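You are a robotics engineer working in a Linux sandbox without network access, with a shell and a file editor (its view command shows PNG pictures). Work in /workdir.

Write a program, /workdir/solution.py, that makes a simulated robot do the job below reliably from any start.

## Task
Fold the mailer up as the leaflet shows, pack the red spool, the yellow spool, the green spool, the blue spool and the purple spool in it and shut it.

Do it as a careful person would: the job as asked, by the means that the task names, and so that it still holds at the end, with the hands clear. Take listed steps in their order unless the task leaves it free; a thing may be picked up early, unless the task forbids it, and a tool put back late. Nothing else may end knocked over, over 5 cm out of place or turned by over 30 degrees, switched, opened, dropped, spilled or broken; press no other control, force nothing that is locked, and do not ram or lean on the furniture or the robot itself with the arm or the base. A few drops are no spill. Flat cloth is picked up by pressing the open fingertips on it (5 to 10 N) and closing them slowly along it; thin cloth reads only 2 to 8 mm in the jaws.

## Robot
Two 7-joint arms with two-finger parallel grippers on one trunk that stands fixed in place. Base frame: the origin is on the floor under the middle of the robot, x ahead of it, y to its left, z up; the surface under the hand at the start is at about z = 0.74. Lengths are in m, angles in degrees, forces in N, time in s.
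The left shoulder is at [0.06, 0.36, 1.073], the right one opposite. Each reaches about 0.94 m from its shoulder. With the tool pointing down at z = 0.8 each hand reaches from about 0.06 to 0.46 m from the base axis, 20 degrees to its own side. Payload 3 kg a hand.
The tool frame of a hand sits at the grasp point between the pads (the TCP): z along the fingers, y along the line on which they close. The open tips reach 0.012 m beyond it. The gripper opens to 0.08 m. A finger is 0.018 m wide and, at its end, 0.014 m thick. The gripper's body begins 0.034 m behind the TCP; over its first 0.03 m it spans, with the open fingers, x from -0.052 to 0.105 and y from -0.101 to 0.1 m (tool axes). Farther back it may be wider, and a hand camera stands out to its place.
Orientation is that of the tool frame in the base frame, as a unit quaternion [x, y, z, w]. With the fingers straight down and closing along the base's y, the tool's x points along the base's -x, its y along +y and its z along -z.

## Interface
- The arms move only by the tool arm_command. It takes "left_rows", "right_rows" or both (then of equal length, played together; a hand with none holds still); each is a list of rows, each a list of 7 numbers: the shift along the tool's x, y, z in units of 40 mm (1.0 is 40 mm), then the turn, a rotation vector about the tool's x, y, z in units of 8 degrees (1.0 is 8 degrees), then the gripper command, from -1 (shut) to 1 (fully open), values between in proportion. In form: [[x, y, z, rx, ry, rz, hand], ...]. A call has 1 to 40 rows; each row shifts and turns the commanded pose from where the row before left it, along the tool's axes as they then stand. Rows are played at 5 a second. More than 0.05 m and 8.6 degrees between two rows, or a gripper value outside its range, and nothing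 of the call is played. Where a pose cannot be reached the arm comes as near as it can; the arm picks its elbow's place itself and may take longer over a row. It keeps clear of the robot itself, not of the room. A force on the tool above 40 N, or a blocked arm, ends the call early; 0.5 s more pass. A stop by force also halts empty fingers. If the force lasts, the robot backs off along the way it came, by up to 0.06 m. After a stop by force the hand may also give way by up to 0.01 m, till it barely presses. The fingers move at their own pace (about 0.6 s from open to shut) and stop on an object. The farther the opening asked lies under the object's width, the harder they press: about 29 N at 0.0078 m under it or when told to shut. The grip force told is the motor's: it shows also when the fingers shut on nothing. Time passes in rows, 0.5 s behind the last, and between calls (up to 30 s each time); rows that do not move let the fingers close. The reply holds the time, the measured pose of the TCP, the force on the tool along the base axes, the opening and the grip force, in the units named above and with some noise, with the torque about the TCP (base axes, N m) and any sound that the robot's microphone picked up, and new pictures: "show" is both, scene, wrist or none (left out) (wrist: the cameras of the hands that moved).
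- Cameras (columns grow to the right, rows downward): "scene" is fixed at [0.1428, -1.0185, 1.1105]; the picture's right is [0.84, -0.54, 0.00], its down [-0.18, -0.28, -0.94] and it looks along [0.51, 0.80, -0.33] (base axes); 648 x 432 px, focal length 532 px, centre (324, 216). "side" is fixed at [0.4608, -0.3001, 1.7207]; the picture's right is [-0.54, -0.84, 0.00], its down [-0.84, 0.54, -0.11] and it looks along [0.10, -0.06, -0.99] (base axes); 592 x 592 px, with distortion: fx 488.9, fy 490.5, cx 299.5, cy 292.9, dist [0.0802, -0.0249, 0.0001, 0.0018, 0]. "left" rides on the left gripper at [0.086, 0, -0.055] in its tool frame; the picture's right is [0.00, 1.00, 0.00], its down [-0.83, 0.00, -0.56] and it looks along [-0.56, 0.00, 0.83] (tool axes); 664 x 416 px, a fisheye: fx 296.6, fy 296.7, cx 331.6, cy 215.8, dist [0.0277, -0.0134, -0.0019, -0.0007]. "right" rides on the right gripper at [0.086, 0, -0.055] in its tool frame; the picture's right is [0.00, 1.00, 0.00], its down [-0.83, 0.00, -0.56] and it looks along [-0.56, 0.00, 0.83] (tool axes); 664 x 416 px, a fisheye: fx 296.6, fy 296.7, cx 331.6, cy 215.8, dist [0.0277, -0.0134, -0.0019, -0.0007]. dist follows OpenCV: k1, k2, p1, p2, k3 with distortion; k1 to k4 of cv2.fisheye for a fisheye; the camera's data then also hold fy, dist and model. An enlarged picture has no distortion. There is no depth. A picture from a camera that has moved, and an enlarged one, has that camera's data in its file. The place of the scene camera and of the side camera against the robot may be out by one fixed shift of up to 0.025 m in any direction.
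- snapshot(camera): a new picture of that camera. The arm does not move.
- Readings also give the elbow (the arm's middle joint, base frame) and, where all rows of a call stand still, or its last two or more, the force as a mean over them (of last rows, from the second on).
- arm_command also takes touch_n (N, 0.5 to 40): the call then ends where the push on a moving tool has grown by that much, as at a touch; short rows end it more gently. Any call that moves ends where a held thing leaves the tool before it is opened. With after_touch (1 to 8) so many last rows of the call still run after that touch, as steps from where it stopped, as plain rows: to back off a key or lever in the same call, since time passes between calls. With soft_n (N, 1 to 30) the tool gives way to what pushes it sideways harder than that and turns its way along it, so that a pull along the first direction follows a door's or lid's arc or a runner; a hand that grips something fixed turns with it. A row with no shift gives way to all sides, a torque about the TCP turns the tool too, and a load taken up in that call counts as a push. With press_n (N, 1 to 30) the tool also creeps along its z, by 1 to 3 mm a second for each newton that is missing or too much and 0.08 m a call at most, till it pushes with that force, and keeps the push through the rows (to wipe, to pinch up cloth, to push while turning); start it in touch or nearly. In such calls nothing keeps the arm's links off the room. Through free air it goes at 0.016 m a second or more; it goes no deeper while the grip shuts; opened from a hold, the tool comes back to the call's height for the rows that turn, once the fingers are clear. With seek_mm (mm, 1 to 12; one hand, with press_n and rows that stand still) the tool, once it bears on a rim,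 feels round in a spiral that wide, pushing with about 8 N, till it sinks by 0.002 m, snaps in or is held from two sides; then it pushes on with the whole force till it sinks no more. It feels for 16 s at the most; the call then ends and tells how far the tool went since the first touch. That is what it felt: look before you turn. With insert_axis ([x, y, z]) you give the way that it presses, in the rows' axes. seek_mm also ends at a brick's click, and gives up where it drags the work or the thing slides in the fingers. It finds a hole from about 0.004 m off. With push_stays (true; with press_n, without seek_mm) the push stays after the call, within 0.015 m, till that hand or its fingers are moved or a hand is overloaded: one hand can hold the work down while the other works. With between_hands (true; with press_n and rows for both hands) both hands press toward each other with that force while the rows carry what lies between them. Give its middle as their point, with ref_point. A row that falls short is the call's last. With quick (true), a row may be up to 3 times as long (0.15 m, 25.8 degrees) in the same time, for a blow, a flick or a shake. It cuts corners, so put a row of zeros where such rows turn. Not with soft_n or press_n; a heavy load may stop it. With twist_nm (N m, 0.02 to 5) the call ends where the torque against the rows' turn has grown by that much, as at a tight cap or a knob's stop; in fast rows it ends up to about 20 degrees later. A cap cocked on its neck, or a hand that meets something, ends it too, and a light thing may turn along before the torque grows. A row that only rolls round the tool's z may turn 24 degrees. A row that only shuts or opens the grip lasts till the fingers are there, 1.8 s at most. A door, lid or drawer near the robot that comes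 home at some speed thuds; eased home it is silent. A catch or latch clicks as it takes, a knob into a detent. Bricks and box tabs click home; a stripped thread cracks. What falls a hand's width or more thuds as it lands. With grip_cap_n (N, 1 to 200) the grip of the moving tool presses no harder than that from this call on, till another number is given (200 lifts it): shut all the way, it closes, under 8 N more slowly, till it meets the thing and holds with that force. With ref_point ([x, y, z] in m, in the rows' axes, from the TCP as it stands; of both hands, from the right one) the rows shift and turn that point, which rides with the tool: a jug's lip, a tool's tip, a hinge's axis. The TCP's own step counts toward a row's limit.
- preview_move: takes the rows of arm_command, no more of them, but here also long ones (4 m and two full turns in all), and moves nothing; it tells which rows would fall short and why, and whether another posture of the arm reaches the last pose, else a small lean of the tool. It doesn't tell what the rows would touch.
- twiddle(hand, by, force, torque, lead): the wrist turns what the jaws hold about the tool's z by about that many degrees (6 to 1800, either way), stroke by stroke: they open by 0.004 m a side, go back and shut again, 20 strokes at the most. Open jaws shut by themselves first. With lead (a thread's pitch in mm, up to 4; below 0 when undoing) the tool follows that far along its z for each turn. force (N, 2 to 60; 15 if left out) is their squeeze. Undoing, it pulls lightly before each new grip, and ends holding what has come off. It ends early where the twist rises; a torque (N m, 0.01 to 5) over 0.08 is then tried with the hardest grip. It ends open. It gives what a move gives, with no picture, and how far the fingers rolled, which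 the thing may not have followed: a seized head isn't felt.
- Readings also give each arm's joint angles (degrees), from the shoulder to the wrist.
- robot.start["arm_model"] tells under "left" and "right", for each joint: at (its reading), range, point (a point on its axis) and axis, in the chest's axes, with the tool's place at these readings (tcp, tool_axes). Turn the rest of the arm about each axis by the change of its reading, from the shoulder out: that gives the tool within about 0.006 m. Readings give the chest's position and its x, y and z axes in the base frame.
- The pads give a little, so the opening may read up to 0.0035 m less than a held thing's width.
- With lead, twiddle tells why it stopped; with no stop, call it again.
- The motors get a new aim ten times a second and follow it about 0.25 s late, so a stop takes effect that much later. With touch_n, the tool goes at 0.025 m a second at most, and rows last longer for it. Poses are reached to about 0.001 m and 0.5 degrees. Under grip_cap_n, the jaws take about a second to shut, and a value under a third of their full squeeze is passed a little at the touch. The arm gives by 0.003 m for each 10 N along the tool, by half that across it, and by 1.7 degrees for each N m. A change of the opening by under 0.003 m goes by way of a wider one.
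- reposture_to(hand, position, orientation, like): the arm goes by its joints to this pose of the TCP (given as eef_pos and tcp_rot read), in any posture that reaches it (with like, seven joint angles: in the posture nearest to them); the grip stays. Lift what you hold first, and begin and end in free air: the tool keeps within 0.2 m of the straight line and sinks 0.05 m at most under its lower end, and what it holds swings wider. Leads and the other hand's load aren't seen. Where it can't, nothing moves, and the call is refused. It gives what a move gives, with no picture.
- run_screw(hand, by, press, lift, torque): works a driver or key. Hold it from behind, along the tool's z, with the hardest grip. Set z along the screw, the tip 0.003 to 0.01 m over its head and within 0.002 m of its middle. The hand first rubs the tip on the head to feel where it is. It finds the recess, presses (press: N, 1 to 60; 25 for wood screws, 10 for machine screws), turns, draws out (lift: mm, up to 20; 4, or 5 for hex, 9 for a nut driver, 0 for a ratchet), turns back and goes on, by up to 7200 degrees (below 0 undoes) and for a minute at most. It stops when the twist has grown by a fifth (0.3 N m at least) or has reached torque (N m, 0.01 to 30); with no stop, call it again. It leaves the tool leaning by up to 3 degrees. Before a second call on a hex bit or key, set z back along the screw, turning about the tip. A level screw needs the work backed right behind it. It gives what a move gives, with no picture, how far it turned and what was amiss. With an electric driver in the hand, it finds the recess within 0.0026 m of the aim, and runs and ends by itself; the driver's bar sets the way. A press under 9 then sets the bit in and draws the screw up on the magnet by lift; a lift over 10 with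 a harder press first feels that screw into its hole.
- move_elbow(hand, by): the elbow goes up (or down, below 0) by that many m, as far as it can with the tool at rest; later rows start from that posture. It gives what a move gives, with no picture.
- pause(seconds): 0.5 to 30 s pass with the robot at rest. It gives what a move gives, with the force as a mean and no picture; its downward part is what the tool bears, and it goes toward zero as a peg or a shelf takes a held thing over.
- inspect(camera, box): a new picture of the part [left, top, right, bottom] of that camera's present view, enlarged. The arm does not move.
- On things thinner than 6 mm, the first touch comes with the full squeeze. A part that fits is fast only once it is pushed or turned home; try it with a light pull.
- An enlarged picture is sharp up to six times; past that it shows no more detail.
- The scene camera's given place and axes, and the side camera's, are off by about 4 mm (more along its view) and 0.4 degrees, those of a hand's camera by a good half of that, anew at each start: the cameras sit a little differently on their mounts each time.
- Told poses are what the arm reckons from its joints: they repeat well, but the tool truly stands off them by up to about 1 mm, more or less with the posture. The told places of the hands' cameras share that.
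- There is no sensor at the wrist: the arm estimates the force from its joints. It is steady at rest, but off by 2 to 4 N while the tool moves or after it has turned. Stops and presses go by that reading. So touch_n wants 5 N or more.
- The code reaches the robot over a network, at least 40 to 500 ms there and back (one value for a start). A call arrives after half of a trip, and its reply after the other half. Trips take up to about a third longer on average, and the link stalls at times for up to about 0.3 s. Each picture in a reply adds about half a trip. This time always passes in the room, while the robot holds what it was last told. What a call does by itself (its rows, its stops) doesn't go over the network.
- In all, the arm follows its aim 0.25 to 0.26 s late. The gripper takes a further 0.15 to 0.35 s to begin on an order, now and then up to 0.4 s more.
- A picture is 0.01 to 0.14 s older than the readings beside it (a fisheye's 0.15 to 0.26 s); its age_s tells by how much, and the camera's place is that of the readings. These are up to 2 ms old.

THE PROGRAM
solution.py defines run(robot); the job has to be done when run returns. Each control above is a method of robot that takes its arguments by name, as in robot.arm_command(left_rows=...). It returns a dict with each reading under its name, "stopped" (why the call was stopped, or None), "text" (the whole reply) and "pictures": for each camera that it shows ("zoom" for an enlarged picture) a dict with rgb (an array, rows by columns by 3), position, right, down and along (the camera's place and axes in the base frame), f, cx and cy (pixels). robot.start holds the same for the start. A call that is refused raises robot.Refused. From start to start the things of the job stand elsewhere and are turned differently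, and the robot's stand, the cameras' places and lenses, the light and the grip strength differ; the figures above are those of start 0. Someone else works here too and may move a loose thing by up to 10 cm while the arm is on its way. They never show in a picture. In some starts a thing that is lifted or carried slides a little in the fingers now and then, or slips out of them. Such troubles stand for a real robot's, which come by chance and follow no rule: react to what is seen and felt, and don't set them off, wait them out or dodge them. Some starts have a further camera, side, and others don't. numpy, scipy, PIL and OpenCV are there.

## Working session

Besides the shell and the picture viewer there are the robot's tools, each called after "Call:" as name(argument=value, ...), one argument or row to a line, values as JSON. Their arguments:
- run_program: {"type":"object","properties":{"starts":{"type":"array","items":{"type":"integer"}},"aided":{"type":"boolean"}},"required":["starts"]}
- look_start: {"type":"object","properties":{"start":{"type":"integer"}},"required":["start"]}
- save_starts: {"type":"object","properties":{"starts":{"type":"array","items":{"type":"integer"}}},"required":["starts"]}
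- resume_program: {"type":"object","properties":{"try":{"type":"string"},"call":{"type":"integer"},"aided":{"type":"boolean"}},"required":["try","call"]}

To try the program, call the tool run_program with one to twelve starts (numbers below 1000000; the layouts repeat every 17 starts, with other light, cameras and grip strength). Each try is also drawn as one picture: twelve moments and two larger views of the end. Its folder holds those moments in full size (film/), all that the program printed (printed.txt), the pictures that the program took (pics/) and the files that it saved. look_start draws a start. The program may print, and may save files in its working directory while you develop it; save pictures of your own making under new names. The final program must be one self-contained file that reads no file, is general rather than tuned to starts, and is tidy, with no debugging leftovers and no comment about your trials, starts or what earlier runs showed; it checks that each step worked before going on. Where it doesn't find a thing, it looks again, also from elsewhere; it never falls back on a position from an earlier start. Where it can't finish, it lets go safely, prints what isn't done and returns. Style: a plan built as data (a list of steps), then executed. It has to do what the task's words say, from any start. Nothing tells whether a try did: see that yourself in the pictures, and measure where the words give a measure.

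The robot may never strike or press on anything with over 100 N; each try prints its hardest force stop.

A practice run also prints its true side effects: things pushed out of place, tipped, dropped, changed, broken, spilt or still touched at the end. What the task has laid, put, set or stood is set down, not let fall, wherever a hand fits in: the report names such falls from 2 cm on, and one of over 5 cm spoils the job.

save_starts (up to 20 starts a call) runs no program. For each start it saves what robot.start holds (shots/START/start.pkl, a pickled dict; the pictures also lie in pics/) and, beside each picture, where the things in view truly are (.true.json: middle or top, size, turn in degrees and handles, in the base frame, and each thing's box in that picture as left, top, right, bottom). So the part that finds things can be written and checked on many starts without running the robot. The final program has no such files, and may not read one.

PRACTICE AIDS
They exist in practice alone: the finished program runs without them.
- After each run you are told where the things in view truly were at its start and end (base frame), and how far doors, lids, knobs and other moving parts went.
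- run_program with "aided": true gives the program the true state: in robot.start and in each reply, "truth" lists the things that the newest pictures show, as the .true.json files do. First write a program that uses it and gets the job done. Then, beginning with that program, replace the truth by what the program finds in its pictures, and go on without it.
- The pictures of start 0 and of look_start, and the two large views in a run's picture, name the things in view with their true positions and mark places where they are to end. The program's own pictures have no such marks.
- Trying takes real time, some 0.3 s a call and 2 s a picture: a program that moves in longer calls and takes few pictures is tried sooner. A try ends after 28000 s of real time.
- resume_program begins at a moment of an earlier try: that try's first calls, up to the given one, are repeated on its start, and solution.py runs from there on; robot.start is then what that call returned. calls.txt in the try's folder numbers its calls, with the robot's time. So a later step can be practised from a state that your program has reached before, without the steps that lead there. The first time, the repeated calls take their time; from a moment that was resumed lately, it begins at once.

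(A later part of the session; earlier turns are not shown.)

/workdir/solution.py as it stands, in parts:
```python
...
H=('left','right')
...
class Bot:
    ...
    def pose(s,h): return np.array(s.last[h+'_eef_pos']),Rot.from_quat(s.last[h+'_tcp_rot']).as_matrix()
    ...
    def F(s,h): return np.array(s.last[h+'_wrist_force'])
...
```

```bash
cd /workdir; mkdir -p src; cat > sim.py <<'E'
"""Rough home-made model: floating hands + creased card, with the arm_command interface."""
import mujoco, numpy as np, cv2, pickle
from scipy.spatial import ConvexHull
from scipy.spatial.transform import Rotation as Rot
T=1.4
def rect(x0,x1,y0,y1): return [(x0,y0),(x1,y0),(x1,y1),(x0,y1)]
def mir(ps,s): return [[(s*x,y) for x,y in p] for p in ps]
PAN={'base':(None,None,None,[rect(-91.5,91.5,-58.0,66.5),rect(-91.5,91.5,-66.5,-62.7),rect(-32,32,-62.7,-58.0),rect(68.5,91.5,-62.7,-58.0),rect(-91.5,-68.5,-62.7,-58.0)],0),
 'front wall':('base',(0,-66.5),(-1,0),[rect(-93,93,-111.6,-66.5)],183),'wall top':('front wall',(0,-111.6),(-1,0),[rect(-88.5,88.5,-118.5,-111.6)],177),
 'inner wall':('wall top',(0,-118.5),(-1,0),[[(-88.5,-118.5),(88.5,-118.5),(86,-161.8),(-86,-161.8)]],177),
 'back wall':('base',(0,66.5),(1,0),[rect(-91.5,91.5,66.5,112)],183),'lid':('back wall',(0,112),(1,0),[rect(-87,87,112,235)],175),
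 'lid flap':('lid',(0,235),(1,0),[[(-82.5,235),(82.5,235),(71,271),(-71,271)]],165)}
for n,s in (('left',-1),('right',1)):
    PAN[n+' side']=('base',(s*91.5,0),(0,-s),mir([rect(91.5,136.5,-63.2,63.2)],s),127)
    PAN[n+' back ear']=(n+' side',(0,63.2),(1,0),mir([[(94.6,63.2),(134.7,63.2),(134.7,95.5),(125,115),(94.6,115)]],s),40)
    PAN[n+' front ear']=(n+' side',(0,-63.2),(-1,0),mir([[(94.6,-63.2),(134.7,-63.2),(134.7,-102.5),(125,-122.6),(94.6,-122.6)]],s),40)
    PAN[n+' lid wing']=('lid',(s*87,0),(0,-s),mir([[(87,227),(124.3,213),(124.3,158),(110,134),(95,119),(87,117.5)]],s),110)
COL={'red':(.7,.1,.1),'yellow':(.8,.7,.1),'green':(.1,.5,.2),'blue':(.1,.2,.7),'purple':(.5,.2,.6)}
def build(o,yaw,spools,mu=1.0,mut=.45):
    meshes=[]
    def mesh(v,a):
        meshes.append(f'<mesh name="m{len(meshes)}" vertex="{" ".join(f"{x/1e3:.5f}" for p in v for x in p)}"/>'); return f'<geom type="mesh" mesh="m{len(meshes)-1}" {a}/>'
    def box(x0,x1,y0,y1,z0,z1,a): return f'<geom type="box" pos="{(x0+x1)/2e3} {(y0+y1)/2e3} {(z0+z1)/2e3}" size="{abs(x1-x0)/2e3} {abs(y1-y0)/2e3} {abs(z1-z0)/2e3}" {a}/>'
    def pan(n):
        par,pv,ax,polys,L=PAN[n]
        s=f'<body name="{n}"'+(f' pos="{o[0]} {o[1]} {.74+T/1e3}" euler="0 0 {yaw}"><freejoint/>' if par is None else f'><joint name="{n}" pos="{pv[0]/1e3} {pv[1]/1e3} 0" axis="{ax[0]} {ax[1]} 0" stiffness=".1" damping="{L*2e-5}" armature="2e-5"/>')
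        k=.75+.2*((hash(len(n))*7+ord(n[-1]))%5)/5
        for p in polys: s+=mesh([(x,y,z) for x,y in p for z in(-T,T)],f'density="200" friction=".35" rgba="{k} {k*.93} {k*.75} 1"')
        return s+''.join(pan(c) for c in PAN if PAN[c][0]==n)+'</body>'
    w=pan('base')
    for c,p in spools.items(): w+=f'<body name="{c} spool" pos="{p[0]} {p[1]} .7512"><freejoint/>'+mesh([(19*np.cos(a),19*np.sin(a),z) for a in np.arange(20)*np.pi/10 for z in(-11,11)],f'mass=".015" friction=".5" rgba="{COL[c][0]} {COL[c][1]} {COL[c][2]} 1"')+'</body>'
    eq=''
    for h in('left','right'):
        a=f'mass="0" friction=".6" rgba="{.7 if h=="left" else .95} .85 {.95 if h=="left" else .8} 1"'; dk='mass="0" friction=".6" rgba=".3 .3 .3 1"'
        w+=f'<body name="{h}" gravcomp="1" pos=".45 {.1 if h=="left" else -.5} 1" quat="0 0 1 0"><freejoint name="{h}"/><inertial pos="0 0 0" mass="2" diaginertia=".02 .02 .02"/>'
        w+=mesh([(sx*x,sy*y,z) for x,y,z in((16,95,-34),(20,101,-44),(28,96,-105)) for sx in(1,-1) for sy in(1,-1)],a)+box(-52,-28,-45,45,-80,-45,dk)
        w+=mesh([(x,y,z) for x,z in((69,-57),(88,-43),(105,-64),(85,-78)) for y in(-13,13)],dk)+mesh([(x,y,z) for x,z in((78,-62),(78,-72),(25,-95),(25,-105)) for y in(-6,6)],dk)
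        w+=mesh([(50*np.cos(t),50*np.sin(t),z) for t in np.arange(12)*np.pi/6 for z in(-105,-290)],a)
        for s in(1,-1):
            w+=f'<body name="{h}{s}" gravcomp="1"><joint name="{h}{s}" type="slide" axis="0 {s} 0" damping="150" range="0 .04" stiffness="7400"/><inertial pos="0 0 0" mass=".2" diaginertia="1e-4 1e-4 1e-4"/>'
            prof=[(9,-5.5),(9,9),(6,12)]
            w+=mesh([(sx*x,s*y,z) for x,z in prof for sx in(1,-1) for y in(0,10)],f'mass="0" friction="{mu}" condim="4" rgba=".25 .25 .25 1"')+mesh([(sx*x,s*y,z) for x,z in prof for sx in(1,-1) for y in(10,14.5)],a)
            w+=mesh([(sx*x,s*y,z) for x,y,z in((9,9,-5.5),(9,16,-5.5),(10,20,-24),(10,26,-24)) for sx in(1,-1)],a)+box(-10,10,s*19,s*26,-34,-24,a)+'</body>'
        w+='</body>'; eq+=f'<joint joint1="{h}1" joint2="{h}-1" solref=".003 1" solimp=".99 .999 .001"/>'
    return mujoco.MjModel.from_xml_string(f'<mujoco><option timestep=".001" cone="elliptic" impratio="10" integrator="implicitfast"/><default><geom solref=".003 1" solimp=".98 .999 .0005"/></default><asset>{"".join(meshes)}</asset><worldbody><geom name="table" type="plane" size="2 2 .1" pos="0 0 .74" friction="{mut}"/>{w}</worldbody><equality>{eq}</equality></mujoco>')
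class Sim:
    class Refused(Exception): pass
    def __init__(s,o=(.5,-.2),yaw=-90,spools={},My=1.1,**kw):
        s.m=build(o,yaw,spools,**kw); s.d=mujoco.MjData(s.m); s.spools=spools
        s.J=[n for n in PAN if n!='base']; s.ji=np.array([s.m.joint(n).id for n in s.J]); s.qi=s.m.jnt_qposadr[s.ji]
        s.My=np.array([PAN[n][4] for n in s.J])*My/1e3; s.mx=np.zeros(len(s.J)); s.rest=s.mx.copy()
        s.cmd={};s.aim={};s.g={};s.ga={}
        for h in('left','right'):
            for k in(1,-1): s.d.joint(f'{h}{k}').qpos=.04
        mujoco.mj_forward(s.m,s.d)
        for h in('left','right'): s.cmd[h]=s.aim[h]=(s.d.body(h).xpos.copy(),Rot.from_matrix(s.d.body(h).xmat.reshape(3,3))); s.g[h]=s.ga[h]=.04
        s.F={h:np.zeros(3) for h in s.g}; s.frames=[]; s.touch={}; s.start=s.reply(None); s.fmax=0
    def save(s,f): pickle.dump((s.d.qpos,s.mx,s.rest,s.cmd,s.aim,s.g,s.ga,s.d.time),open(f,'wb'))
    def load(s,f):
        q,s.mx,s.rest,s.cmd,s.aim,s.g,s.ga,s.d.time=pickle.load(open(f,'rb')); s.d.qpos[:]=q; mujoco.mj_forward(s.m,s.d); s.start=s.reply(None)
    def tick(s,tg):
        m,d=s.m,s.d; th=np.degrees(d.qpos[s.qi]); s.mx=np.maximum(s.mx,abs(th)); sb=np.interp(s.mx,[19,66,130,180],[19,35,65,88])
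        s.rest=np.clip(s.rest+(th-s.rest)*.005/70*(s.mx>25),th-sb,th+sb); m.jnt_stiffness[s.ji]=s.My/np.radians(sb); m.qpos_spring[s.qi]=np.radians(s.rest)
        for h in s.g:
            p,R=tg[h]; b=d.body(h); X=b.xmat.reshape(3,3); v=d.joint(h).qvel
            f=X@(np.array([3500,3500,2400])*(X.T@(p-b.xpos))); s.F[h]=-f; E=R@X.T
            d.xfrc_applied[b.id,:3]=f-130*v[:3]; d.xfrc_applied[b.id,3:]=17*np.array([E[2,1]-E[1,2],E[0,2]-E[2,0],E[1,0]-E[0,1]])-1.3*(X@v[3:])
            q=d.joint(h+'1').qpos[0]; s.ga[h]=np.clip(s.ga[h]+np.clip(s.g[h]-s.ga[h],-3.3e-4,3.3e-4),q-.0039,q+.0039)
            for k in(1,-1): m.qpos_spring[m.joint(f'{h}{k}').qposadr]=s.ga[h]
        mujoco.mj_step(m,d,5)
    def arm_command(s,left_rows=None,right_rows=None,touch_n=None,**kw):
        W={h:r for h,r in(('left',left_rows),('right',right_rows)) if r}; n=len(next(iter(W.values()))); F0={h:s.F[h].copy() for h in W}; stop=None
        for i in range(n):
            old=dict(s.cmd); k=40
            for h in W:
                r=np.array(W[h][i]); p,R=s.cmd[h]; assert np.linalg.norm(r[:3])<=1.25 and np.linalg.norm(r[3:6])<=(3 if np.abs(r[[0,1,2,3,4]]).max()<1e-9 else 1.075),r
                s.cmd[h]=(p+R.apply(r[:3]*.04),R*Rot.from_rotvec(r[3:6]*8,degrees=True)); s.g[h]=(r[6]+1)*.02-(.004 if r[6]<=-1 else 0)
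                if touch_n: k=max(k,int(np.linalg.norm(r[:3])*.04/.025/.005))
                if not r[:6].any(): k=max(k,int(abs(s.g[h]-s.ga[h])/3.3e-4))
            a=(np.arange(k)+1)/k; RR={h:(old[h][1]*Rot.from_rotvec(np.outer(a,(old[h][1].inv()*s.cmd[h][1]).as_rotvec()))).as_matrix() for h in old}
            for j in range(k):
                s.tick({h:(old[h][0]+a[j]*(s.cmd[h][0]-old[h][0]),RR[h][j]) for h in old})
                for h in W:
                    s.fmax=max(s.fmax,np.linalg.norm(s.F[h]))
                    if np.linalg.norm(s.F[h])>40: stop=f'{h} row {i} the force on the tool passed its limit'
                    if touch_n and np.linalg.norm(s.F[h]-F0[h])>touch_n: stop='the force on the tool changed by as much as was asked'
                if stop: break
            s.contacts(); s.frames.append((s.d.time,s.d.qpos.copy()))
            if stop:
                for h in W: s.cmd[h]=(s.d.body(h).xpos.copy(),Rot.from_matrix(RR[h][j]))
                break
        tg={h:(p,R.as_matrix()) for h,(p,R) in s.cmd.items()}
        for j in range(130): s.tick(tg)
        s.frames.append((s.d.time,s.d.qpos.copy()))
        return s.reply(stop)
    def contacts(s):
        for c in s.d.contact:
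            n=[s.m.body(s.m.geom_bodyid[g]).name for g in c.geom]
            if n[0] in s.g or n[1] in s.g: s.touch.setdefault(tuple(n),round(s.d.time,1))
    def pause(s,seconds):
        tg={h:(p,R.as_matrix()) for h,(p,R) in s.cmd.items()}
        for j in range(int(seconds/.005)): s.tick(tg)
        return s.reply(None)
    def reply(s,stop):
        d=s.d; r={'stopped':stop,'t':d.time,'text':'','pictures':{}}
        for h in s.g:
            b=d.body(h); r[h+'_eef_pos']=list(b.xpos); r[h+'_tcp_rot']=list(np.roll(b.xquat,-1)); r[h+'_wrist_force']=list(s.F[h]); r[h+'_opening']=2*d.joint(h+'1').qpos[0]
        b=d.body('base'); X=b.xmat.reshape(3,3)
        r['truth']=[dict(name='mailer',centre=list(b.xpos.round(4)),yaw=round(np.degrees(np.arctan2(X[1,0],X[0,0])),1),tilt=round(np.degrees(np.arccos(min(1,X[2,2])))))]+[dict(name='mailer '+n,now=np.degrees(d.joint(n).qpos[0])) for n in s.J]+[dict(name=c+' spool',centre=list(d.body(c+' spool').xpos)) for c in s.spools]
        return r
    def draw(s,q,az,el,c,w=420,h=300,sc=1.15):
        m=s.m; d=mujoco.MjData(m); d.qpos[:]=q; mujoco.mj_kinematics(m,d); az,el=np.radians([az,el])
        al=-np.array([np.cos(az)*np.cos(el),np.sin(az)*np.cos(el),np.sin(el)]); ri=np.array([-np.sin(az),np.cos(az),0]); C=np.array([ri,np.cross(al,ri),al])
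        im=np.full((h,w,3),(60,85,120),'u1'); Z=np.full((h,w),1e9); ID=np.zeros((h,w),'i4'); yy,xx=np.mgrid[:h,:w]
        for g in range(1,m.ngeom):
            if m.geom_type[g]==6: v=np.array([(a,b,e) for a in(1,-1) for b in(1,-1) for e in(1,-1)])*m.geom_size[g]
            else: i=m.geom_dataid[g]; v=m.mesh_vert[m.mesh_vertadr[i]:m.mesh_vertadr[i]+m.mesh_vertnum[i]]
            v=(v@d.geom_xmat[g].reshape(3,3).T+d.geom_xpos[g]-c)@C.T*1e3*sc+[w/2,h/2,0]; H=ConvexHull(v)
            for f,e in zip(H.simplices,H.equations):
                if e[2]>-1e-3: continue
                k=np.zeros((h,w),'u1'); cv2.fillConvexPoly(k,np.round(v[f,:2]*16).astype('i4'),1,shift=4); y,x=np.nonzero(k)
                z=np.clip(-(e[0]*x+e[1]*y+e[3])/e[2],v[f,2].min(),v[f,2].max()); o=z<Z[y,x]; y,x=y[o],x[o]; Z[y,x]=z[o]; ID[y,x]=g
                im[y,x]=m.geom_rgba[g,2::-1]*255*(.65+.35*(e[:3]@[-.4,-.6,-.69]))
        im[(ID!=np.roll(ID,1,0))|(ID!=np.roll(ID,1,1))]//=2
        return im
    def film(s,times,views=((-90,1),),c=(.5,-.2,.8),cols=4,f='tmp/a.png',**kw):
        ts=np.array([t for t,_ in s.frames]); ims=[]
        for t in times:
            t,q=s.frames[np.abs(ts-t).argmin()]
            for v in views: a=s.draw(q,*v,np.array(c),**kw); cv2.putText(a,f'{t:.1f}',(3,14),0,.5,(255,255,255)); ims.append(a)
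        while len(ims)%cols: ims.append(ims[0]*0)
        cv2.imwrite(f,np.vstack([np.hstack(ims[i:i+cols]) for i in range(0,len(ims),cols)]))
E
cat > src/core.py <<'E'
import numpy as np
import cv2
from scipy.spatial.transform import Rotation

# Lengths are in mm and angles in degrees, unless a name says otherwise.
HANDS = ("left", "right")
OTHER = {"left": "right", "right": "left"}
SIDE = {"left": -1, "right": 1}
TABLE_Z = 740.0
TIP = 12.0            # the fingertips stand this far beyond the TCP
FINGER_HALF = 9.0     # half a finger's width
FINGER = 14.5         # a finger's thickness at its end
UP = np.array([0.0, 0.0, 1.0])


class Trouble(Exception):
    """A step could not be done."""


def cos(a):
    return np.cos(np.radians(a))


def sin(a):
    return np.sin(np.radians(a))


def turn(vector):
    return Rotation.from_rotvec(vector, degrees=True).as_matrix()


def tool_axes(yaw, lean):
    """Fingers down, turned by yaw from 'camera toward the robot', the wrist leaning along lean."""
    return turn([-lean[1], lean[0], 0]) @ turn([0, 0, yaw]) @ np.diag([-1.0, 1.0, -1.0])


def aim(tip, yaw=0.0, lean=(0.0, 0.0), opening=0.0):
    """An aim for a hand: the point between its fingertips, its yaw and lean, and its opening."""
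    return np.array([*tip, yaw, *lean, opening], float)


def raised(a, by):
    return a + [0, 0, by, 0, 0, 0, 0]


def at_height(a, z):
    return raised(a, TABLE_Z + z - a[2])


def opened(a, opening):
    return np.array([*a[:6], opening])


def tcp_of(a):
    axes = tool_axes(a[3], a[4:6])
    return a[:3] - TIP * axes[:, 2], axes


class Arms:
    """Turns lists of aims into rows, and keeps the newest readings."""

    def __init__(self, robot):
        self.robot = robot
        self.reading = dict(robot.start)
        self.aim = {hand: aim([0, 0, 0], 55 * SIDE[hand], opening=self.opening(hand)) for hand in HANDS}
        for hand in HANDS:
            self.aim[hand] = self.measured(hand)

    def note(self, reply):
        self.reading.update(reply)
        return reply

    def opening(self, hand):
        return 1000 * self.reading[hand + "_opening"]

    def force(self, hand):
        return np.array(self.reading[hand + "_wrist_force"])

    def measured(self, hand):
        """Where the hand is, as an aim."""
        axes = Rotation.from_quat(self.reading[hand + "_tcp_rot"]).as_matrix()
        back = -axes[:, 2]
        flat = np.hypot(*back[:2])
        lean = back[:2] / max(flat, 1e-9) * np.degrees(np.arctan2(flat, back[2]))
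        x = turn([lean[1], -lean[0], 0]) @ axes[:, 0]
        near = self.aim[hand][3]
        yaw = near + (np.degrees(np.arctan2(-x[1], -x[0])) - near + 180) % 360 - 180
        tip = 1000 * np.array(self.reading[hand + "_eef_pos"]) + TIP * axes[:, 2]
        return aim(tip, yaw, lean, self.aim[hand][6])

    def trim(self, *hands):
        """In free air: take the measured place as the commanded one, which cancels drift."""
        for hand in hands:
            self.aim[hand][:3] = self.measured(hand)[:3]

    def move(self, paths, step=40.0, **options):
        """Play {hand: [aim, ...]} together. Returns why it was stopped, or None."""
        tracks = {hand: [self.aim[hand]] for hand in paths}
        for i in range(max(map(len, paths.values()))):
            goals = {hand: path[min(i, len(path) - 1)] for hand, path in paths.items()}
            gaps = [goals[hand] - tracks[hand][-1] for hand in paths]
            count = max(max(np.linalg.norm(g[:3]) / step, np.linalg.norm(g[3:6]) / 7.6) for g in gaps)
            for hand in paths:
                tracks[hand] += list(np.linspace(tracks[hand][-1], goals[hand], max(1, int(np.ceil(count))) + 1)[1:])
        for first in range(0, len(tracks[hand]) - 1, 40):
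            parts = {hand: track[first:first + 41] for hand, track in tracks.items()}
            rows = {hand + "_rows": self.rows(part) for hand, part in parts.items()}
            stopped = self.note(self.robot.arm_command(**rows, **options))["stopped"]
            for hand, part in parts.items():
                self.aim[hand] = part[-1].copy()
                if stopped:
                    here = self.measured(hand)[:3]
                    self.aim[hand] = min(part, key=lambda a: np.linalg.norm(a[:3] - here))
                    self.aim[hand] = self.measured(hand)
            if stopped:
                return stopped
        return None

    @staticmethod
    def rows(track):
        rows = []
        for a, b in zip(track, track[1:]):
            (p, axes), (q, next_axes) = tcp_of(a), tcp_of(b)
            twist = Rotation.from_matrix(axes.T @ next_axes).as_rotvec(degrees=True)
            rows.append([float(v) for v in (*axes.T @ (q - p) / 40, *twist / 8, np.clip(b[6] / 40 - 1, -1, 1))])
        return rows

    def wait(self, seconds):
        self.note(self.robot.pause(seconds=seconds))


class Frame:
    """The mailer's own axes: from the middle of its floor, y toward the lid, x to the robot's right."""

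    def __init__(self, x, y, heading):
        self.pose = np.array([x, y, heading], float)
        self.origin = np.array([x, y, TABLE_Z])
        self.lid_away = cos(heading) > 0
        self.skew = (heading + 90) % 180 - 90
        right = [sin(self.skew), -cos(self.skew), 0]
        self.axes = np.array([right, [cos(heading), sin(heading), 0], UP]).T

    def to_base(self, points):
        return self.origin + np.asarray(points, float) @ self.axes.T

    def from_base(self, points):
        return (points - self.origin) @ self.axes

    def aim(self, hand, point, camera=90.0, lean=(0, 0), opening=0.0, contact=(0, 0)):
        """Aim that puts the fingertip's point contact (told for the upright hand) at point.

        The hand's camera stands toward the mailer's front at 0, outward at 90, toward the lid at 180.
        """
        yaw = self.skew + SIDE[hand] * (camera if self.lid_away else 180 - camera)
        lean = self.axes[:2, :2] @ lean
        offset = turn([-lean[1], lean[0], 0]) @ self.axes @ [*contact, 0]
        return aim(self.to_base(point) - offset, yaw, lean, opening)
E
cat > src/dev.py <<'E'

# ---- development helpers (aided) ----
np.set_printoptions(precision=1,suppress=True,linewidth=200)
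TR={}; FRESH=[]; LOG=[]
def log(*a):
    s=' '.join(str(x) for x in a)
    if globals().get('LOCAL'): print(s)
    else: open('log.txt','a').write(s+'\n')
def _take(r):
    if r.get('truth'):
        FRESH[:]=[t['name'] for t in r['truth']]
        for t in r['truth']: TR[t['name']]=t
_note=Arms.note
def note(self,r):
    _take(r)
    if r.get('stopped') and 'as was asked' not in r['stopped']: log('  STOP',r['stopped'][:200])
    extra=[l for l in r.get('text','').split('\n') if l and not l.startswith(('t:','left_','right_','chest','left joints','right joints','stopped in')) and 'times; it has' not in l]
    if extra: log('  TEXT',' / '.join(extra)[:300])
    return _note(self,r)
Arms.note=note
def true_frame():
    m=TR['mailer']; c=np.array(m['centre'][:2])*1e3; a=m['yaw']
    ref={'back wall':(0,66.5),'front wall':(0,-66.5),'left side':(-91.5,0),'right side':(91.5,0)}
    R=turn([0,0,a])[:2,:2]
    cs=[c]+[np.array(TR['mailer '+k]['pivot'][:2])*1e3-R@v for k,v in ref.items() if 'mailer '+k in FRESH and 'pivot' in TR['mailer '+k]]
    return Frame(*np.mean(cs,0),a+90)
def angles():
    m=TR.get('mailer')
    if not m: return ''
    return ' '.join(f"{''.join(w[0] for w in k.split()[1:])}={v['now']:.0f}" for k,v in sorted(TR.items()) if 'now' in v and k in FRESH and abs(v['now'])>.6)+f" |{m['centre'][0]*1e3:.0f},{m['centre'][1]*1e3:.0f},{m['centre'][2]*1e3-740:.0f} y{m['yaw']:.0f} t{m['tilt']}"
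def state(arms,fr,tag,*hands):
    log(f"{arms.reading['t']:.1f} {tag}: {angles()}",*[f"{h[0]}@{fr.from_base(arms.measured(h)[:3])} d{(arms.measured(h)-arms.aim[h])[:3]@fr.axes} F{(arms.force(h)@fr.axes).round()} o{arms.opening(h):.0f}" for h in hands])
_CAM={}
def zoom(arms,cam,p,half):
    if globals().get('LOCAL'): return
    if cam not in _CAM: _CAM[cam]=arms.robot.start['pictures'].get(cam) or arms.robot.snapshot(camera=cam)['pictures'][cam]
    c=_CAM[cam]; d=np.array(p)/1e3-c['position']; z=d@c['along']; u=d@c['right']/z*c['f']+c['cx']; v=d@c['down']/z*c['f']+c['cy']; w=half/1e3/z*c['f']; Hh,Ww=c['rgb'].shape[:2]; k=Hh/Ww
    arms.robot.inspect(camera=cam,box=[int(max(0,u-w)),int(max(0,v-w*k)),int(min(Ww,u+w)),int(min(Hh,v+w*k))])
E
cat > e4.py <<'E'
def run(robot):
    A=Arms(robot); _take(robot.start); fr=true_frame()
    pos=lambda c:np.array(TR[c+' spool']['centre'][:2])*1e3
    A.move({'right':[aim([400,-500,900])],'left':[aim([480,0,900],opening=80)]})
    for c,to in (('purple',(560,80)),('blue',(450,80))):
        p=aim([*pos(c),744],0,opening=65); q=aim([*to,744],0,opening=0)
        A.move({'left':[raised(p,40),p]}); A.move({'left':[opened(p,0)]}); log(c,A.opening('left'))
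        A.move({'left':[raised(opened(p,0),15),raised(q,15),q,opened(q,55),raised(opened(q,55),50)]})
    A.move({'left':[aim([450,100,900])],'right':[fr.aim('right',(0,40,60),0,opening=80),fr.aim('right',(0,40,10),0,opening=80)]})
    A.move({'right':[fr.aim('right',(0,40,0),0,opening=80)]},step=5); state(A,fr,'press','right')
    to=Frame(500,-200,0)
    A.move({'right':[to.aim('right',(0,40,0),0,opening=80)]},step=15); state(A,to,'drag','right')
    A.move({'right':[to.aim('right',(0,40,100),0,opening=80)]}); state(A,to,'up','right')
    fr=true_frame(); log(fr.pose)
    def hold(h,x,y,cam=90):
        A.move({h:[fr.aim(h,(x,y,8),cam),fr.aim(h,(x,y,-4),cam)]},step=12); state(A,fr,'hold',h)
    def stroke(tag,h,hinge,n,L,cam,reach,top,roll=0,dl=3.5,z0=-.3):
        hinge=np.array(hinge,float); n=np.array(n,float)
        at=lambda r,z,l=0:fr.aim(h,(*(hinge+n*r),z),cam,lean=-n*l,contact=-n*reach)
        A.move({h:[at(L+7,60),at(L+7,6)]}); A.trim(h)
        A.move({h:[at(L+5,z0),at(L-dl,z0),at(L-dl,z0)]+[at((L-dl)*cos(a),z0+(L-dl)*sin(a),min(roll,a)) for a in np.arange(5,top+1,5)]},step=5); state(A,fr,tag,h)
        A.move({h:[at((L+4)*cos(a),(L-dl)*sin(a)+2) for a in (top*.66,top*.33,0)]+[at(L+7,60)]}); state(A,fr,' rel')
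    A.move({'left':[fr.aim('left',(-40,0,60))],'right':[fr.aim('right',(150,0,60))]}); hold('left',-40,0)
    stroke('A side','right',(91.5,0),(1,0),45,90,9,45)
    A.move({'left':[fr.aim('left',(-40,0,60)),fr.aim('left',(-150,0,60),0)],'right':[fr.aim('right',(150,0,60)),fr.aim('right',(40,0,60))]}); hold('right',40,0); fr=true_frame()
    stroke('C side','left',(-91.5,0),(-1,0),45,0,14.5,45)
    A.move({'right':[fr.aim('right',(40,0,60)),fr.aim('right',(50,185,60))],'left':[A.aim['left'],fr.aim('left',(-150,185,60))]}); hold('right',50,185); fr=true_frame()
    stroke('A roll wing','left',(-87,185),(-1,0),37.3,90,9,45,roll=8)
    A.move({'right':[fr.aim('right',(50,185,60)),fr.aim('right',(150,0,60)),fr.aim('right',(0,-180,60))],'left':[A.aim['left'],A.aim['left'],fr.aim('left',(0,35,60),180)]}); hold('left',0,35,180); fr=true_frame()
    stroke('C front','right',(0,-66.5),(0,-1),95.5,90,14.5,45,dl=5)
E
cat src/core.py src/dev.py e4.py > solution.py; cat > lg <<'E'
#!/bin/bash
cat $(ls -d /workdir/runs/${1}* | tail -1)/log.txt | sed 's/  */ /g; s/\[ /[/g; s/\. / /g; s/\.\]/]/g'
E
chmod +x lg
```

```text
(no output)
```

Call:
run_program(
  starts=[9],
  aided=true,
)

```text
start 9: the program ran to its end; ended at 78 s after 31 calls; force stops 2, the hardest at 40 N; side effects: none; picture: runs/008_start9/film.png
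truly, at the start (base frame, m): mailer middle [0.538, -0.371, 0.741], turned -69.0 degrees; red spool middle [0.544, -0.568, 0.751], turned -3.0 degrees; mailer inside top [0.539, -0.371, 0.743], turned -69.0 degrees; yellow spool middle [0.657, -0.544, 0.751], turned -110.0 degrees; green spool middle [0.42, -0.554, 0.751], turned 93.0 degrees; blue spool middle [0.515, -0.116, 0.751], turned 23.0 degrees; purple spool middle [0.619, -0.074, 0.751], turned -94.0 degrees; mailer right front ear middle [0.492, -0.51, 0.741], turned to -0.0 degrees (shut 90.0, open 0.0); mailer inner wall middle [0.406, -0.421, 0.741], turned to 0.0 degrees (shut 90.0, open 0.0); mailer wall top middle [0.43, -0.412, 0.741], turned to -0.0 degrees (shut 90.0, open 0.0); mailer left back ear middle [0.581, -0.233, 0.741], turned to 0.0 degrees (shut 90.0, open 0.0); mailer left side middle [0.497, -0.264, 0.741], turned to 0.0 degrees (shut 90.0, open 0.0); mailer front wall middle [0.454, -0.403, 0.741], turned to -0.0 degrees (shut 90.0, open 0.0); mailer right side middle [0.578, -0.478, 0.741], turned to 0.0 degrees (shut 90.0, open 0.0); mailer left lid wing middle [0.666, -0.212, 0.741], turned to 0.0 degrees (shut 90.0, open 0.0); mailer left front ear middle [0.412, -0.297, 0.741], turned to -0.0 degrees (shut 90.0, open 0.0)
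truly, at the end (base frame, m): mailer middle [0.54, -0.338, 0.742], turned -71.0 degrees; red spool middle [0.544, -0.568, 0.751], turned -3.0 degrees; mailer inside top [0.542, -0.338, 0.743], turned -71.0 degrees; yellow spool middle [0.657, -0.544, 0.751], turned -110.0 degrees; green spool middle [0.42, -0.554, 0.751], turned 93.0 degrees; blue spool middle [0.45, 0.081, 0.751], turned 23.0 degrees; purple spool middle [0.559, 0.08, 0.751], turned -94.0 degrees; mailer back wall middle [0.625, -0.31, 0.742], turned to 0.0 degrees (shut 90.0, open 0.0); mailer inner wall middle [0.407, -0.383, 0.742], turned to -0.0 degrees (shut 90.0, open 0.0); mailer left back ear middle [0.588, -0.202, 0.742], turned to 0.2 degrees (shut 90.0, open 0.0); mailer wall top middle [0.431, -0.375, 0.742], turned to -0.0 degrees (shut 90.0, open 0.0); mailer left side middle [0.503, -0.23, 0.742], turned to 0.1 degrees (shut 90.0, open 0.0); mailer front wall middle [0.455, -0.367, 0.742], turned to 0.0 degrees (shut 90.0, open 0.0); mailer lid middle [0.704, -0.283, 0.741], turned to -0.0 degrees (shut 90.0, open 0.0); mailer left lid wing middle [0.674, -0.184, 0.742], turned to 1.0 degrees (shut 90.0, open 0.0); mailer right back ear middle [0.66, -0.418, 0.742], turned to 0.2 degrees (shut 90.0, open 0.0)
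truly, parts that move: mailer right front ear turns from 90 (shut) to 0 (open) degrees: -0 at the start, -0 to 0.1 on the way, 0.1 at the end; mailer inner wall turns from 90 (shut) to 0 (open) degrees: 0 at the start, 0 to 0 on the way, -0 at the end; mailer wall top turns from 90 (shut) to 0 (open) degrees: -0 at the start, -0 to -0 on the way, -0 at the end; mailer left back ear turns from 90 (shut) to 0 (open) degrees: 0 at the start, 0 to 0.2 on the way, 0.2 at the end; mailer left side turns from 90 (shut) to 0 (open) degrees: 0 at the start, 0 to 0.2 on the way, 0.1 at the end; mailer front wall turns from 90 (shut) to 0 (open) degrees: -0 at the start, -0 to 0.1 on the way, 0 at the end; mailer right side turns from 90 (shut) to 0 (open) degrees: 0 at the start, 0 to 0.2 on the way, 0.2 at the end; mailer left lid wing turns from 90 (shut) to 0 (open) degrees: 0 at the start, 0 to 1 on the way, 1 at the end
```

```bash
cd /workdir; ./lg
```

```text
purple 37.0
blue 37.0
20.8 press: |538,-371,1 y-69 t0 r@[0.4 40.1 3 ] d[0.4 0.1 3 ] F[1 -1 6] o80
 STOP stopped in row 5 (right hand): the force on the tool passed its limit at 40 N (the readings are from after the stop); the commanded pose is now the measured one
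 TEXT stops so far: 1, the hardest at 40 N
22.4 drag: |533,-344,1 y-71 t0 r@[115 66.3 3.1] d[0 0 0] F[2 -0 0] o80
 TEXT stops so far: 1, the hardest at 40 N
24.3 up: |534,-344,1 y-71 t0 r@[-0 40.4 99.8] d[-0 0.4 -0.2] F[1 1 -2] o80
[533.4 -343.9 19 ]
 TEXT left hand out of reach, approached as far as the arm can: row 15 (row 15: the arm is stretched; short by 0.004 m and 1.0 degrees) / stops so far: 1, the hardest at 40 N
 TEXT left hand out of reach, approached as far as the arm can: row 4 (row 4: the arm is stretched; short by 0.011 m and 0.0 degrees) / stops so far: 1, the hardest at 40 N
30.1 hold: |534,-344,1 y-71 t0 l@[-46.4 -1.5 28.6] d[-6.4 -1.5 32.6] F[-0 -2 4] o0
 TEXT stops so far: 1, the hardest at 40 N
 TEXT stops so far: 1, the hardest at 40 N
35.1 A side: |533,-339,2 y-71 t0 r@[129.6 -0.6 28.9] d[-0.2 -0.6 -0.1] F[2 1 -7] o0
 TEXT stops so far: 1, the hardest at 40 N
36.9 rel: |533,-339,2 y-71 t0
 TEXT stops so far: 1, the hardest at 40 N
 STOP stopped in row 6 (right hand): the force on the tool passed its limit at 40 N (the readings are from after the stop); the commanded pose is now the measured one
 TEXT stops so far: 2, the hardest at 40 N
43.0 hold: |533,-339,1 y-71 t0 r@[39.1 -0.2 3.2] d[0 0 0] F[3 2 -7] o13
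 TEXT stops so far: 2, the hardest at 40 N
 TEXT stops so far: 2, the hardest at 40 N
49.2 C side: |534,-341,1 y-71 t0 l@[-135.7 -0.2 28.6] d[-0.4 -0.2 -0.4] F[-1 -2 0] o0
 TEXT stops so far: 2, the hardest at 40 N
51.1 rel: |534,-341,1 y-71 t0
 TEXT stops so far: 2, the hardest at 40 N
 TEXT stops so far: 2, the hardest at 40 N
56.6 hold: |534,-340,2 y-71 t0 r@[49.4 186 2.7] d[-0.6 1 6.7] F[2 -1 6] o0
 TEXT stops so far: 2, the hardest at 40 N
 TEXT left hand out of reach, approached as far as the arm can: row 6 (row 6: the arm is stretched; short by 0.003 m and 4.0 degrees) / stops so far: 2, the hardest at 40 N
60.1 A roll wing: |535,-341,2 y-71 t0 l@[-131.4 185.6 0.7] d[-11.6 0.6 -24.2] F[-5 -1 4] o0
 TEXT stops so far: 2, the hardest at 40 N
62.5 rel: llw=1 |536,-341,2 y-71 t0
 TEXT left hand out of reach, approached as far as the arm can: row 19 (row 19: the arm is stretched; short by 0.01 m and 4.0 degrees) / stops so far: 2, the hardest at 40 N
 TEXT left hand out of reach, approached as far as the arm can: row 2 (row 2: the arm is stretched; short by 0.011 m and 0.0 degrees) / stops so far: 2, the hardest at 40 N
68.5 hold: llw=1 |535,-340,2 y-71 t0 l@[-34.9 53.7 38.5] d[-34.9 18.7 42.5] F[-0 -2 4] o0
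 TEXT stops so far: 2, the hardest at 40 N
 TEXT stops so far: 2, the hardest at 40 N
76.0 C front: |540,-338,2 y-71 t0 r@[1 -145.2 63.6] d[1 -0.2 -0.1] F[3 2 -7] o0
 TEXT stops so far: 2, the hardest at 40 N
78.2 rel: llw=1 |540,-338,2 y-71 t0
```

```bash
cd /workdir; sed -i "s/'stopped in'))/'stopped in','stops so far'))/" src/dev.py; head -11 runs/008*/calls.txt | tail -4; python3 - <<'E'
s=open('e4.py').read()
i=s.index("    A.move({'right':[aim([400"); j=s.index("    fr=true_frame(); log(fr.pose)")
s=s[:i]+'''    a=fr.aim('right',(0,40,0),0,opening=80)
    A.move({'right':[a]},step=3); state(A,fr,'press','right')
    to=Frame(500,-200,0); b=to.aim('right',(0,40,0),0,opening=80)
    for k,st in ((.03,2),(.08,2),(.2,4),(.35,6),(.6,8),(1,10)):
        A.move({'right':[a+(b-a)*k]},step=st); state(A,to,'drag','right')
    A.move({'right':[raised(A.aim['right'],100)]}); state(A,to,'up','right')
    if true_frame().pose[1]<-230: return
'''+s[j:]
s=s.replace("A.move({h:[fr.aim(h,(x,y,8),cam),fr.aim(h,(x,y,-4),cam)]},step=12)","A.move({h:[fr.aim(h,(x,y,z),cam) for z in (25,10,6,3,0,-4)]})")
open('e5.py','w').write(s)
E
cat src/core.py src/dev.py e5.py > solution.py
```

```text
8 19.6 s arm_command
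9 20.8 s arm_command
10 22.4 s arm_command
11 24.3 s arm_command
```

Call:
resume_program(
  try="008_start9",
  call=8,
  aided=true,
)

```text
start 9: the program ran to its end; ended at 33 s after 8 calls; force stops 1, the hardest at 40 N; side effects: none; picture: runs/009_start9/film.png
truly, at the start (base frame, m): mailer middle [0.538, -0.371, 0.741], turned -69.0 degrees; red spool middle [0.544, -0.568, 0.751], turned -3.0 degrees; mailer inside top [0.539, -0.371, 0.743], turned -69.0 degrees; yellow spool middle [0.657, -0.544, 0.751], turned -110.0 degrees; green spool middle [0.42, -0.554, 0.751], turned 93.0 degrees; blue spool middle [0.515, -0.116, 0.751], turned 23.0 degrees; purple spool middle [0.619, -0.074, 0.751], turned -94.0 degrees; mailer right front ear middle [0.492, -0.51, 0.741], turned to -0.0 degrees (shut 90.0, open 0.0); mailer inner wall middle [0.406, -0.421, 0.741], turned to 0.0 degrees (shut 90.0, open 0.0); mailer wall top middle [0.43, -0.412, 0.741], turned to -0.0 degrees (shut 90.0, open 0.0); mailer left back ear middle [0.581, -0.233, 0.741], turned to 0.0 degrees (shut 90.0, open 0.0); mailer left side middle [0.497, -0.264, 0.741], turned to 0.0 degrees (shut 90.0, open 0.0); mailer front wall middle [0.454, -0.403, 0.741], turned to -0.0 degrees (shut 90.0, open 0.0); mailer right side middle [0.578, -0.478, 0.741], turned to 0.0 degrees (shut 90.0, open 0.0); mailer left lid wing middle [0.666, -0.212, 0.741], turned to 0.0 degrees (shut 90.0, open 0.0); mailer left front ear middle [0.412, -0.297, 0.741], turned to -0.0 degrees (shut 90.0, open 0.0)
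truly, at the end (base frame, m): mailer middle [0.523, -0.3, 0.741], turned -74.0 degrees; red spool middle [0.544, -0.568, 0.751], turned -3.0 degrees; mailer inside top [0.524, -0.299, 0.743], turned -74.0 degrees; yellow spool middle [0.657, -0.544, 0.751], turned -110.0 degrees; green spool middle [0.42, -0.554, 0.751], turned 93.0 degrees; blue spool middle [0.45, 0.081, 0.751], turned 23.0 degrees; purple spool middle [0.559, 0.08, 0.751], turned -94.0 degrees; mailer back wall middle [0.609, -0.276, 0.741], turned to 0.0 degrees (shut 90.0, open 0.0); mailer left side middle [0.492, -0.19, 0.742], turned to 0.0 degrees (shut 90.0, open 0.0); mailer left back ear middle [0.578, -0.166, 0.742], turned to 0.1 degrees (shut 90.0, open 0.0); mailer front wall middle [0.437, -0.324, 0.742], turned to 0.1 degrees (shut 90.0, open 0.0); mailer lid middle [0.69, -0.253, 0.741], turned to -0.0 degrees (shut 90.0, open 0.0); mailer left lid wing middle [0.664, -0.153, 0.742], turned to 0.0 degrees (shut 90.0, open 0.0); mailer left front ear middle [0.404, -0.215, 0.742], turned to 0.2 degrees (shut 90.0, open 0.0); mailer wall top middle [0.412, -0.331, 0.742], turned to 0.0 degrees (shut 90.0, open 0.0); mailer right side middle [0.553, -0.41, 0.742], turned to 0.1 degrees (shut 90.0, open 0.0)
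truly, parts that move: mailer right front ear turns from 90 (shut) to 0 (open) degrees: -0 at the start, -0 to -0 on the way, -0 at the end; mailer inner wall turns from 90 (shut) to 0 (open) degrees: 0 at the start, 0 to 0 on the way, 0 at the end; mailer wall top turns from 90 (shut) to 0 (open) degrees: -0 at the start, -0 to -0 on the way, 0 at the end; mailer left back ear turns from 90 (shut) to 0 (open) degrees: 0 at the start, 0 to 0.1 on the way, 0.1 at the end; mailer left side turns from 90 (shut) to 0 (open) degrees: 0 at the start, 0 to 0.1 on the way, 0 at the end; mailer front wall turns from 90 (shut) to 0 (open) degrees: -0 at the start, -0 to 0.1 on the way, 0.1 at the end; mailer right side turns from 90 (shut) to 0 (open) degrees: 0 at the start, 0 to 0.1 on the way, 0.1 at the end; mailer left lid wing turns from 90 (shut) to 0 (open) degrees: 0 at the start, 0 to 0 on the way, 0 at the end
```

```bash
cd /workdir; ./lg
```

```text
21.1 press: |538,-371,1 y-69 t0 r@[0.1 40.2 3 ] d[0.1 0.2 3 ] F[1 -3 6] o80
22.6 drag: |537,-369,1 y-70 t0 r@[153.9 74.5 3 ] d[1.5 0.6 3 ] F[4 0 5] o80
24.4 drag: |536,-363,1 y-70 t0 r@[145.7 72.4 2.9] d[1.2 0.3 2.9] F[6 2 4] o80
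26.1 drag: |534,-351,1 y-71 t0 r@[127.4 68.2 3.1] d[1.7 0.2 3.1] F[5 1 6] o80
27.9 drag: |531,-335,1 y-72 t0 r@[103.2 63.3 3.2] d[1.1 0.6 3.2] F[6 2 6] o80
29.9 drag: |526,-312,1 y-74 t0 r@[63.8 54.3 3 ] d[1 0.3 3 ] F[2 3 7] o80
 STOP stopped in row 4 (right hand): the force on the tool passed its limit at 40 N (the readings are from after the stop); the commanded pose is now the measured one
31.4 drag: |522,-300,1 y-74 t0 r@[43.7 48.3 3.1] d[0 0 0] F[-0 0 2] o80
33.0 up: |523,-300,1 y-74 t0 r@[44.7 49 102.9] d[1 0.7 -0.2] F[2 -1 -3] o80
```

```bash
cd /workdir
cat > e6.py <<'E'
def run(robot):
    A=Arms(robot); _take(robot.start); fr=true_frame()
    def pinch(tag,h,hinge,n,L,cam,top,S=8):
        hinge=np.array(hinge,float); n=np.array(n,float)
        at=lambda r,z,roll,g,o:fr.aim(h,(*(hinge+n*r),z),cam,lean=-n*roll,contact=-n*(g/2+FINGER),opening=o)
        r0=L+3-80-FINGER
        A.move({h:[at(r0,40,-1.3,80,80),at(r0,10,-1.3,80,80)]}); A.trim(h)
        A.move({h:[at(r0,z,-1.3,80,80) for z in (7,4,1,-4)]}); state(A,fr,tag+' down',h)
        A.move({h:[at(r0,-4,-1.3,80,0)]},grip_cap_n=S); state(A,fr,' shut',h)
        g=A.opening(h); r=r0+(80-g)/2; back=g+FINGER-L
        def rolled(a,o=0):
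            e=np.array([back+L*cos(a)+1.4*sin(a),L*sin(a)-1.4*cos(a)-1.4+.7])
            return at(r,-4,np.degrees(np.arctan2(e[1],e[0])),np.hypot(*e)-FINGER,o)
        A.move({h:[rolled(a) for a in np.arange(5,31,5)]}); state(A,fr,' 30',h)
        A.move({h:[rolled(a) for a in np.arange(35,top+1,5)]}); state(A,fr,' top',h)
        zoom(A,'scene',fr.to_base([*hinge,20]),110)
        A.move({h:[raised(rolled(top),6),raised(rolled(top,80),6),at(r0,6,0,80,80)]},grip_cap_n=200); state(A,fr,' rel',h)
    A.move({'right':[raised(A.aim['right'],30)]})
    pinch('side','right',(91.5,0),(1,0),45,0,55)
    h='right'
    A.move({h:[fr.aim(h,(91.5,0,4.5),0,opening=80),fr.aim(h,(91.5,0,4.5),0,opening=0)]}); state(A,fr,'grip',h)
    if TR['mailer right side']['now']<60: return
    to=Frame(500,-200,0)
    A.move({h:[to.aim(h,(91.5,0,5),0,opening=0)]},step=15); state(A,to,'slid',h)
    A.move({h:[to.aim(h,(91.5,0,5),0,opening=70),to.aim(h,(101.5,0,6),0,opening=70),to.aim(h,(101.5,0,60),0,opening=70)]}); state(A,to,'up',h)
    fr=true_frame(); log(fr.pose)
    def hold(h,x,y,cam=90):
        A.move({h:[fr.aim(h,(x,y,z),cam) for z in (25,10,6,3,0,-4)]}); state(A,fr,'hold',h)
    def stroke(tag,h,hinge,n,L,cam,reach,top,roll=0,dl=3.5,z0=0):
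        hinge=np.array(hinge,float); n=np.array(n,float)
        at=lambda r,z,l=0:fr.aim(h,(*(hinge+n*r),z),cam,lean=-n*l,contact=-n*reach)
        A.move({h:[at(L+7,60),at(L+7,6)]}); A.trim(h)
        A.move({h:[at(L+6,3),at(L+4,z0),at(L,z0),at(L-dl,z0),at(L-dl,z0)]+[at((L-dl)*cos(a),z0+(L-dl)*sin(a),min(roll,a)) for a in np.arange(5,top+1,5)]},step=5); state(A,fr,tag,h)
        A.move({h:[at((L+4)*cos(a),(L-dl)*sin(a)+3) for a in (top*.66,top*.33,0)]+[at(L+7,60)]}); state(A,fr,' rel')
    A.move({'left':[fr.aim('left',(-150,0,60),0)],'right':[fr.aim('right',(40,0,60))]}); hold('right',40,0); fr=true_frame()
    stroke('C side','left',(-91.5,0),(-1,0),45,0,14.5,45)
    A.move({'right':[fr.aim('right',(40,0,60)),fr.aim('right',(100,-50,60)),fr.aim('right',(0,-180,60))],'left':[A.aim['left'],A.aim['left'],fr.aim('left',(0,35,60),180)]}); hold('left',0,35,180); fr=true_frame()
    stroke('C front','right',(0,-66.5),(0,-1),95.5,90,14.5,45,dl=5)
E
cat src/core.py src/dev.py e6.py > solution.py
```

```text
(no output)
```

Call:
resume_program(
  try="008_start9",
  call=8,
  aided=true,
)

```text
start 9: the program ran to its end; ended at 40 s after 10 calls; force stops 0; side effects: none; picture: runs/010_start9/film.png
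truly, at the start (base frame, m): mailer middle [0.538, -0.371, 0.741], turned -69.0 degrees; red spool middle [0.544, -0.568, 0.751], turned -3.0 degrees; mailer inside top [0.539, -0.371, 0.743], turned -69.0 degrees; yellow spool middle [0.657, -0.544, 0.751], turned -110.0 degrees; green spool middle [0.42, -0.554, 0.751], turned 93.0 degrees; blue spool middle [0.515, -0.116, 0.751], turned 23.0 degrees; purple spool middle [0.619, -0.074, 0.751], turned -94.0 degrees; mailer right front ear middle [0.492, -0.51, 0.741], turned to -0.0 degrees (shut 90.0, open 0.0); mailer inner wall middle [0.406, -0.421, 0.741], turned to 0.0 degrees (shut 90.0, open 0.0); mailer wall top middle [0.43, -0.412, 0.741], turned to -0.0 degrees (shut 90.0, open 0.0); mailer left back ear middle [0.581, -0.233, 0.741], turned to 0.0 degrees (shut 90.0, open 0.0); mailer left side middle [0.497, -0.264, 0.741], turned to 0.0 degrees (shut 90.0, open 0.0); mailer front wall middle [0.454, -0.403, 0.741], turned to -0.0 degrees (shut 90.0, open 0.0); mailer right side middle [0.578, -0.478, 0.741], turned to 0.0 degrees (shut 90.0, open 0.0); mailer left lid wing middle [0.666, -0.212, 0.741], turned to 0.0 degrees (shut 90.0, open 0.0); mailer left front ear middle [0.412, -0.297, 0.741], turned to -0.0 degrees (shut 90.0, open 0.0)
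truly, at the end (base frame, m): mailer middle [0.542, -0.379, 0.741], turned -69.0 degrees; red spool middle [0.544, -0.568, 0.751], turned -3.0 degrees; mailer inside top [0.543, -0.378, 0.743], turned -69.0 degrees; yellow spool middle [0.657, -0.544, 0.751], turned -110.0 degrees; green spool middle [0.42, -0.554, 0.751], turned 93.0 degrees; blue spool middle [0.45, 0.081, 0.751], turned 23.0 degrees; purple spool middle [0.559, 0.08, 0.751], turned -94.0 degrees; mailer right side middle [0.583, -0.485, 0.742], turned to 0.7 degrees (shut 90.0, open 0.0); mailer right back ear middle [0.665, -0.453, 0.742], turned to 0.2 degrees (shut 90.0, open 0.0); mailer right front ear middle [0.497, -0.518, 0.742], turned to 0.0 degrees (shut 90.0, open 0.0); mailer front wall middle [0.458, -0.411, 0.742], turned to 0.1 degrees (shut 90.0, open 0.0); mailer back wall middle [0.625, -0.347, 0.742], turned to 0.0 degrees (shut 90.0, open 0.0); mailer wall top middle [0.434, -0.42, 0.742], turned to -0.0 degrees (shut 90.0, open 0.0); mailer inner wall middle [0.411, -0.429, 0.742], turned to -0.0 degrees (shut 90.0, open 0.0); mailer right lid wing middle [0.743, -0.412, 0.742], turned to 0.0 degrees (shut 90.0, open 0.0); mailer lid middle [0.704, -0.317, 0.742], turned to -0.0 degrees (shut 90.0, open 0.0)
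truly, parts that move: mailer right front ear turns from 90 (shut) to 0 (open) degrees: -0 at the start, -0 to -0 on the way, 0 at the end; mailer inner wall turns from 90 (shut) to 0 (open) degrees: 0 at the start, 0 to 0 on the way, -0 at the end; mailer wall top turns from 90 (shut) to 0 (open) degrees: -0 at the start, -0 to -0 on the way, -0 at the end; mailer left back ear turns from 90 (shut) to 0 (open) degrees: 0 at the start, 0 to 0 on the way, 0 at the end; mailer left side turns from 90 (shut) to 0 (open) degrees: 0 at the start, 0 to 0.1 on the way, 0.1 at the end; mailer front wall turns from 90 (shut) to 0 (open) degrees: -0 at the start, -0 to 0.1 on the way, 0.1 at the end; mailer right side turns from 90 (shut) to 0 (open) degrees: 0 at the start, 0 to 1 on the way, 0.7 at the end; mailer left lid wing turns from 90 (shut) to 0 (open) degrees: 0 at the start, 0 to 0 on the way, 0 at the end
```

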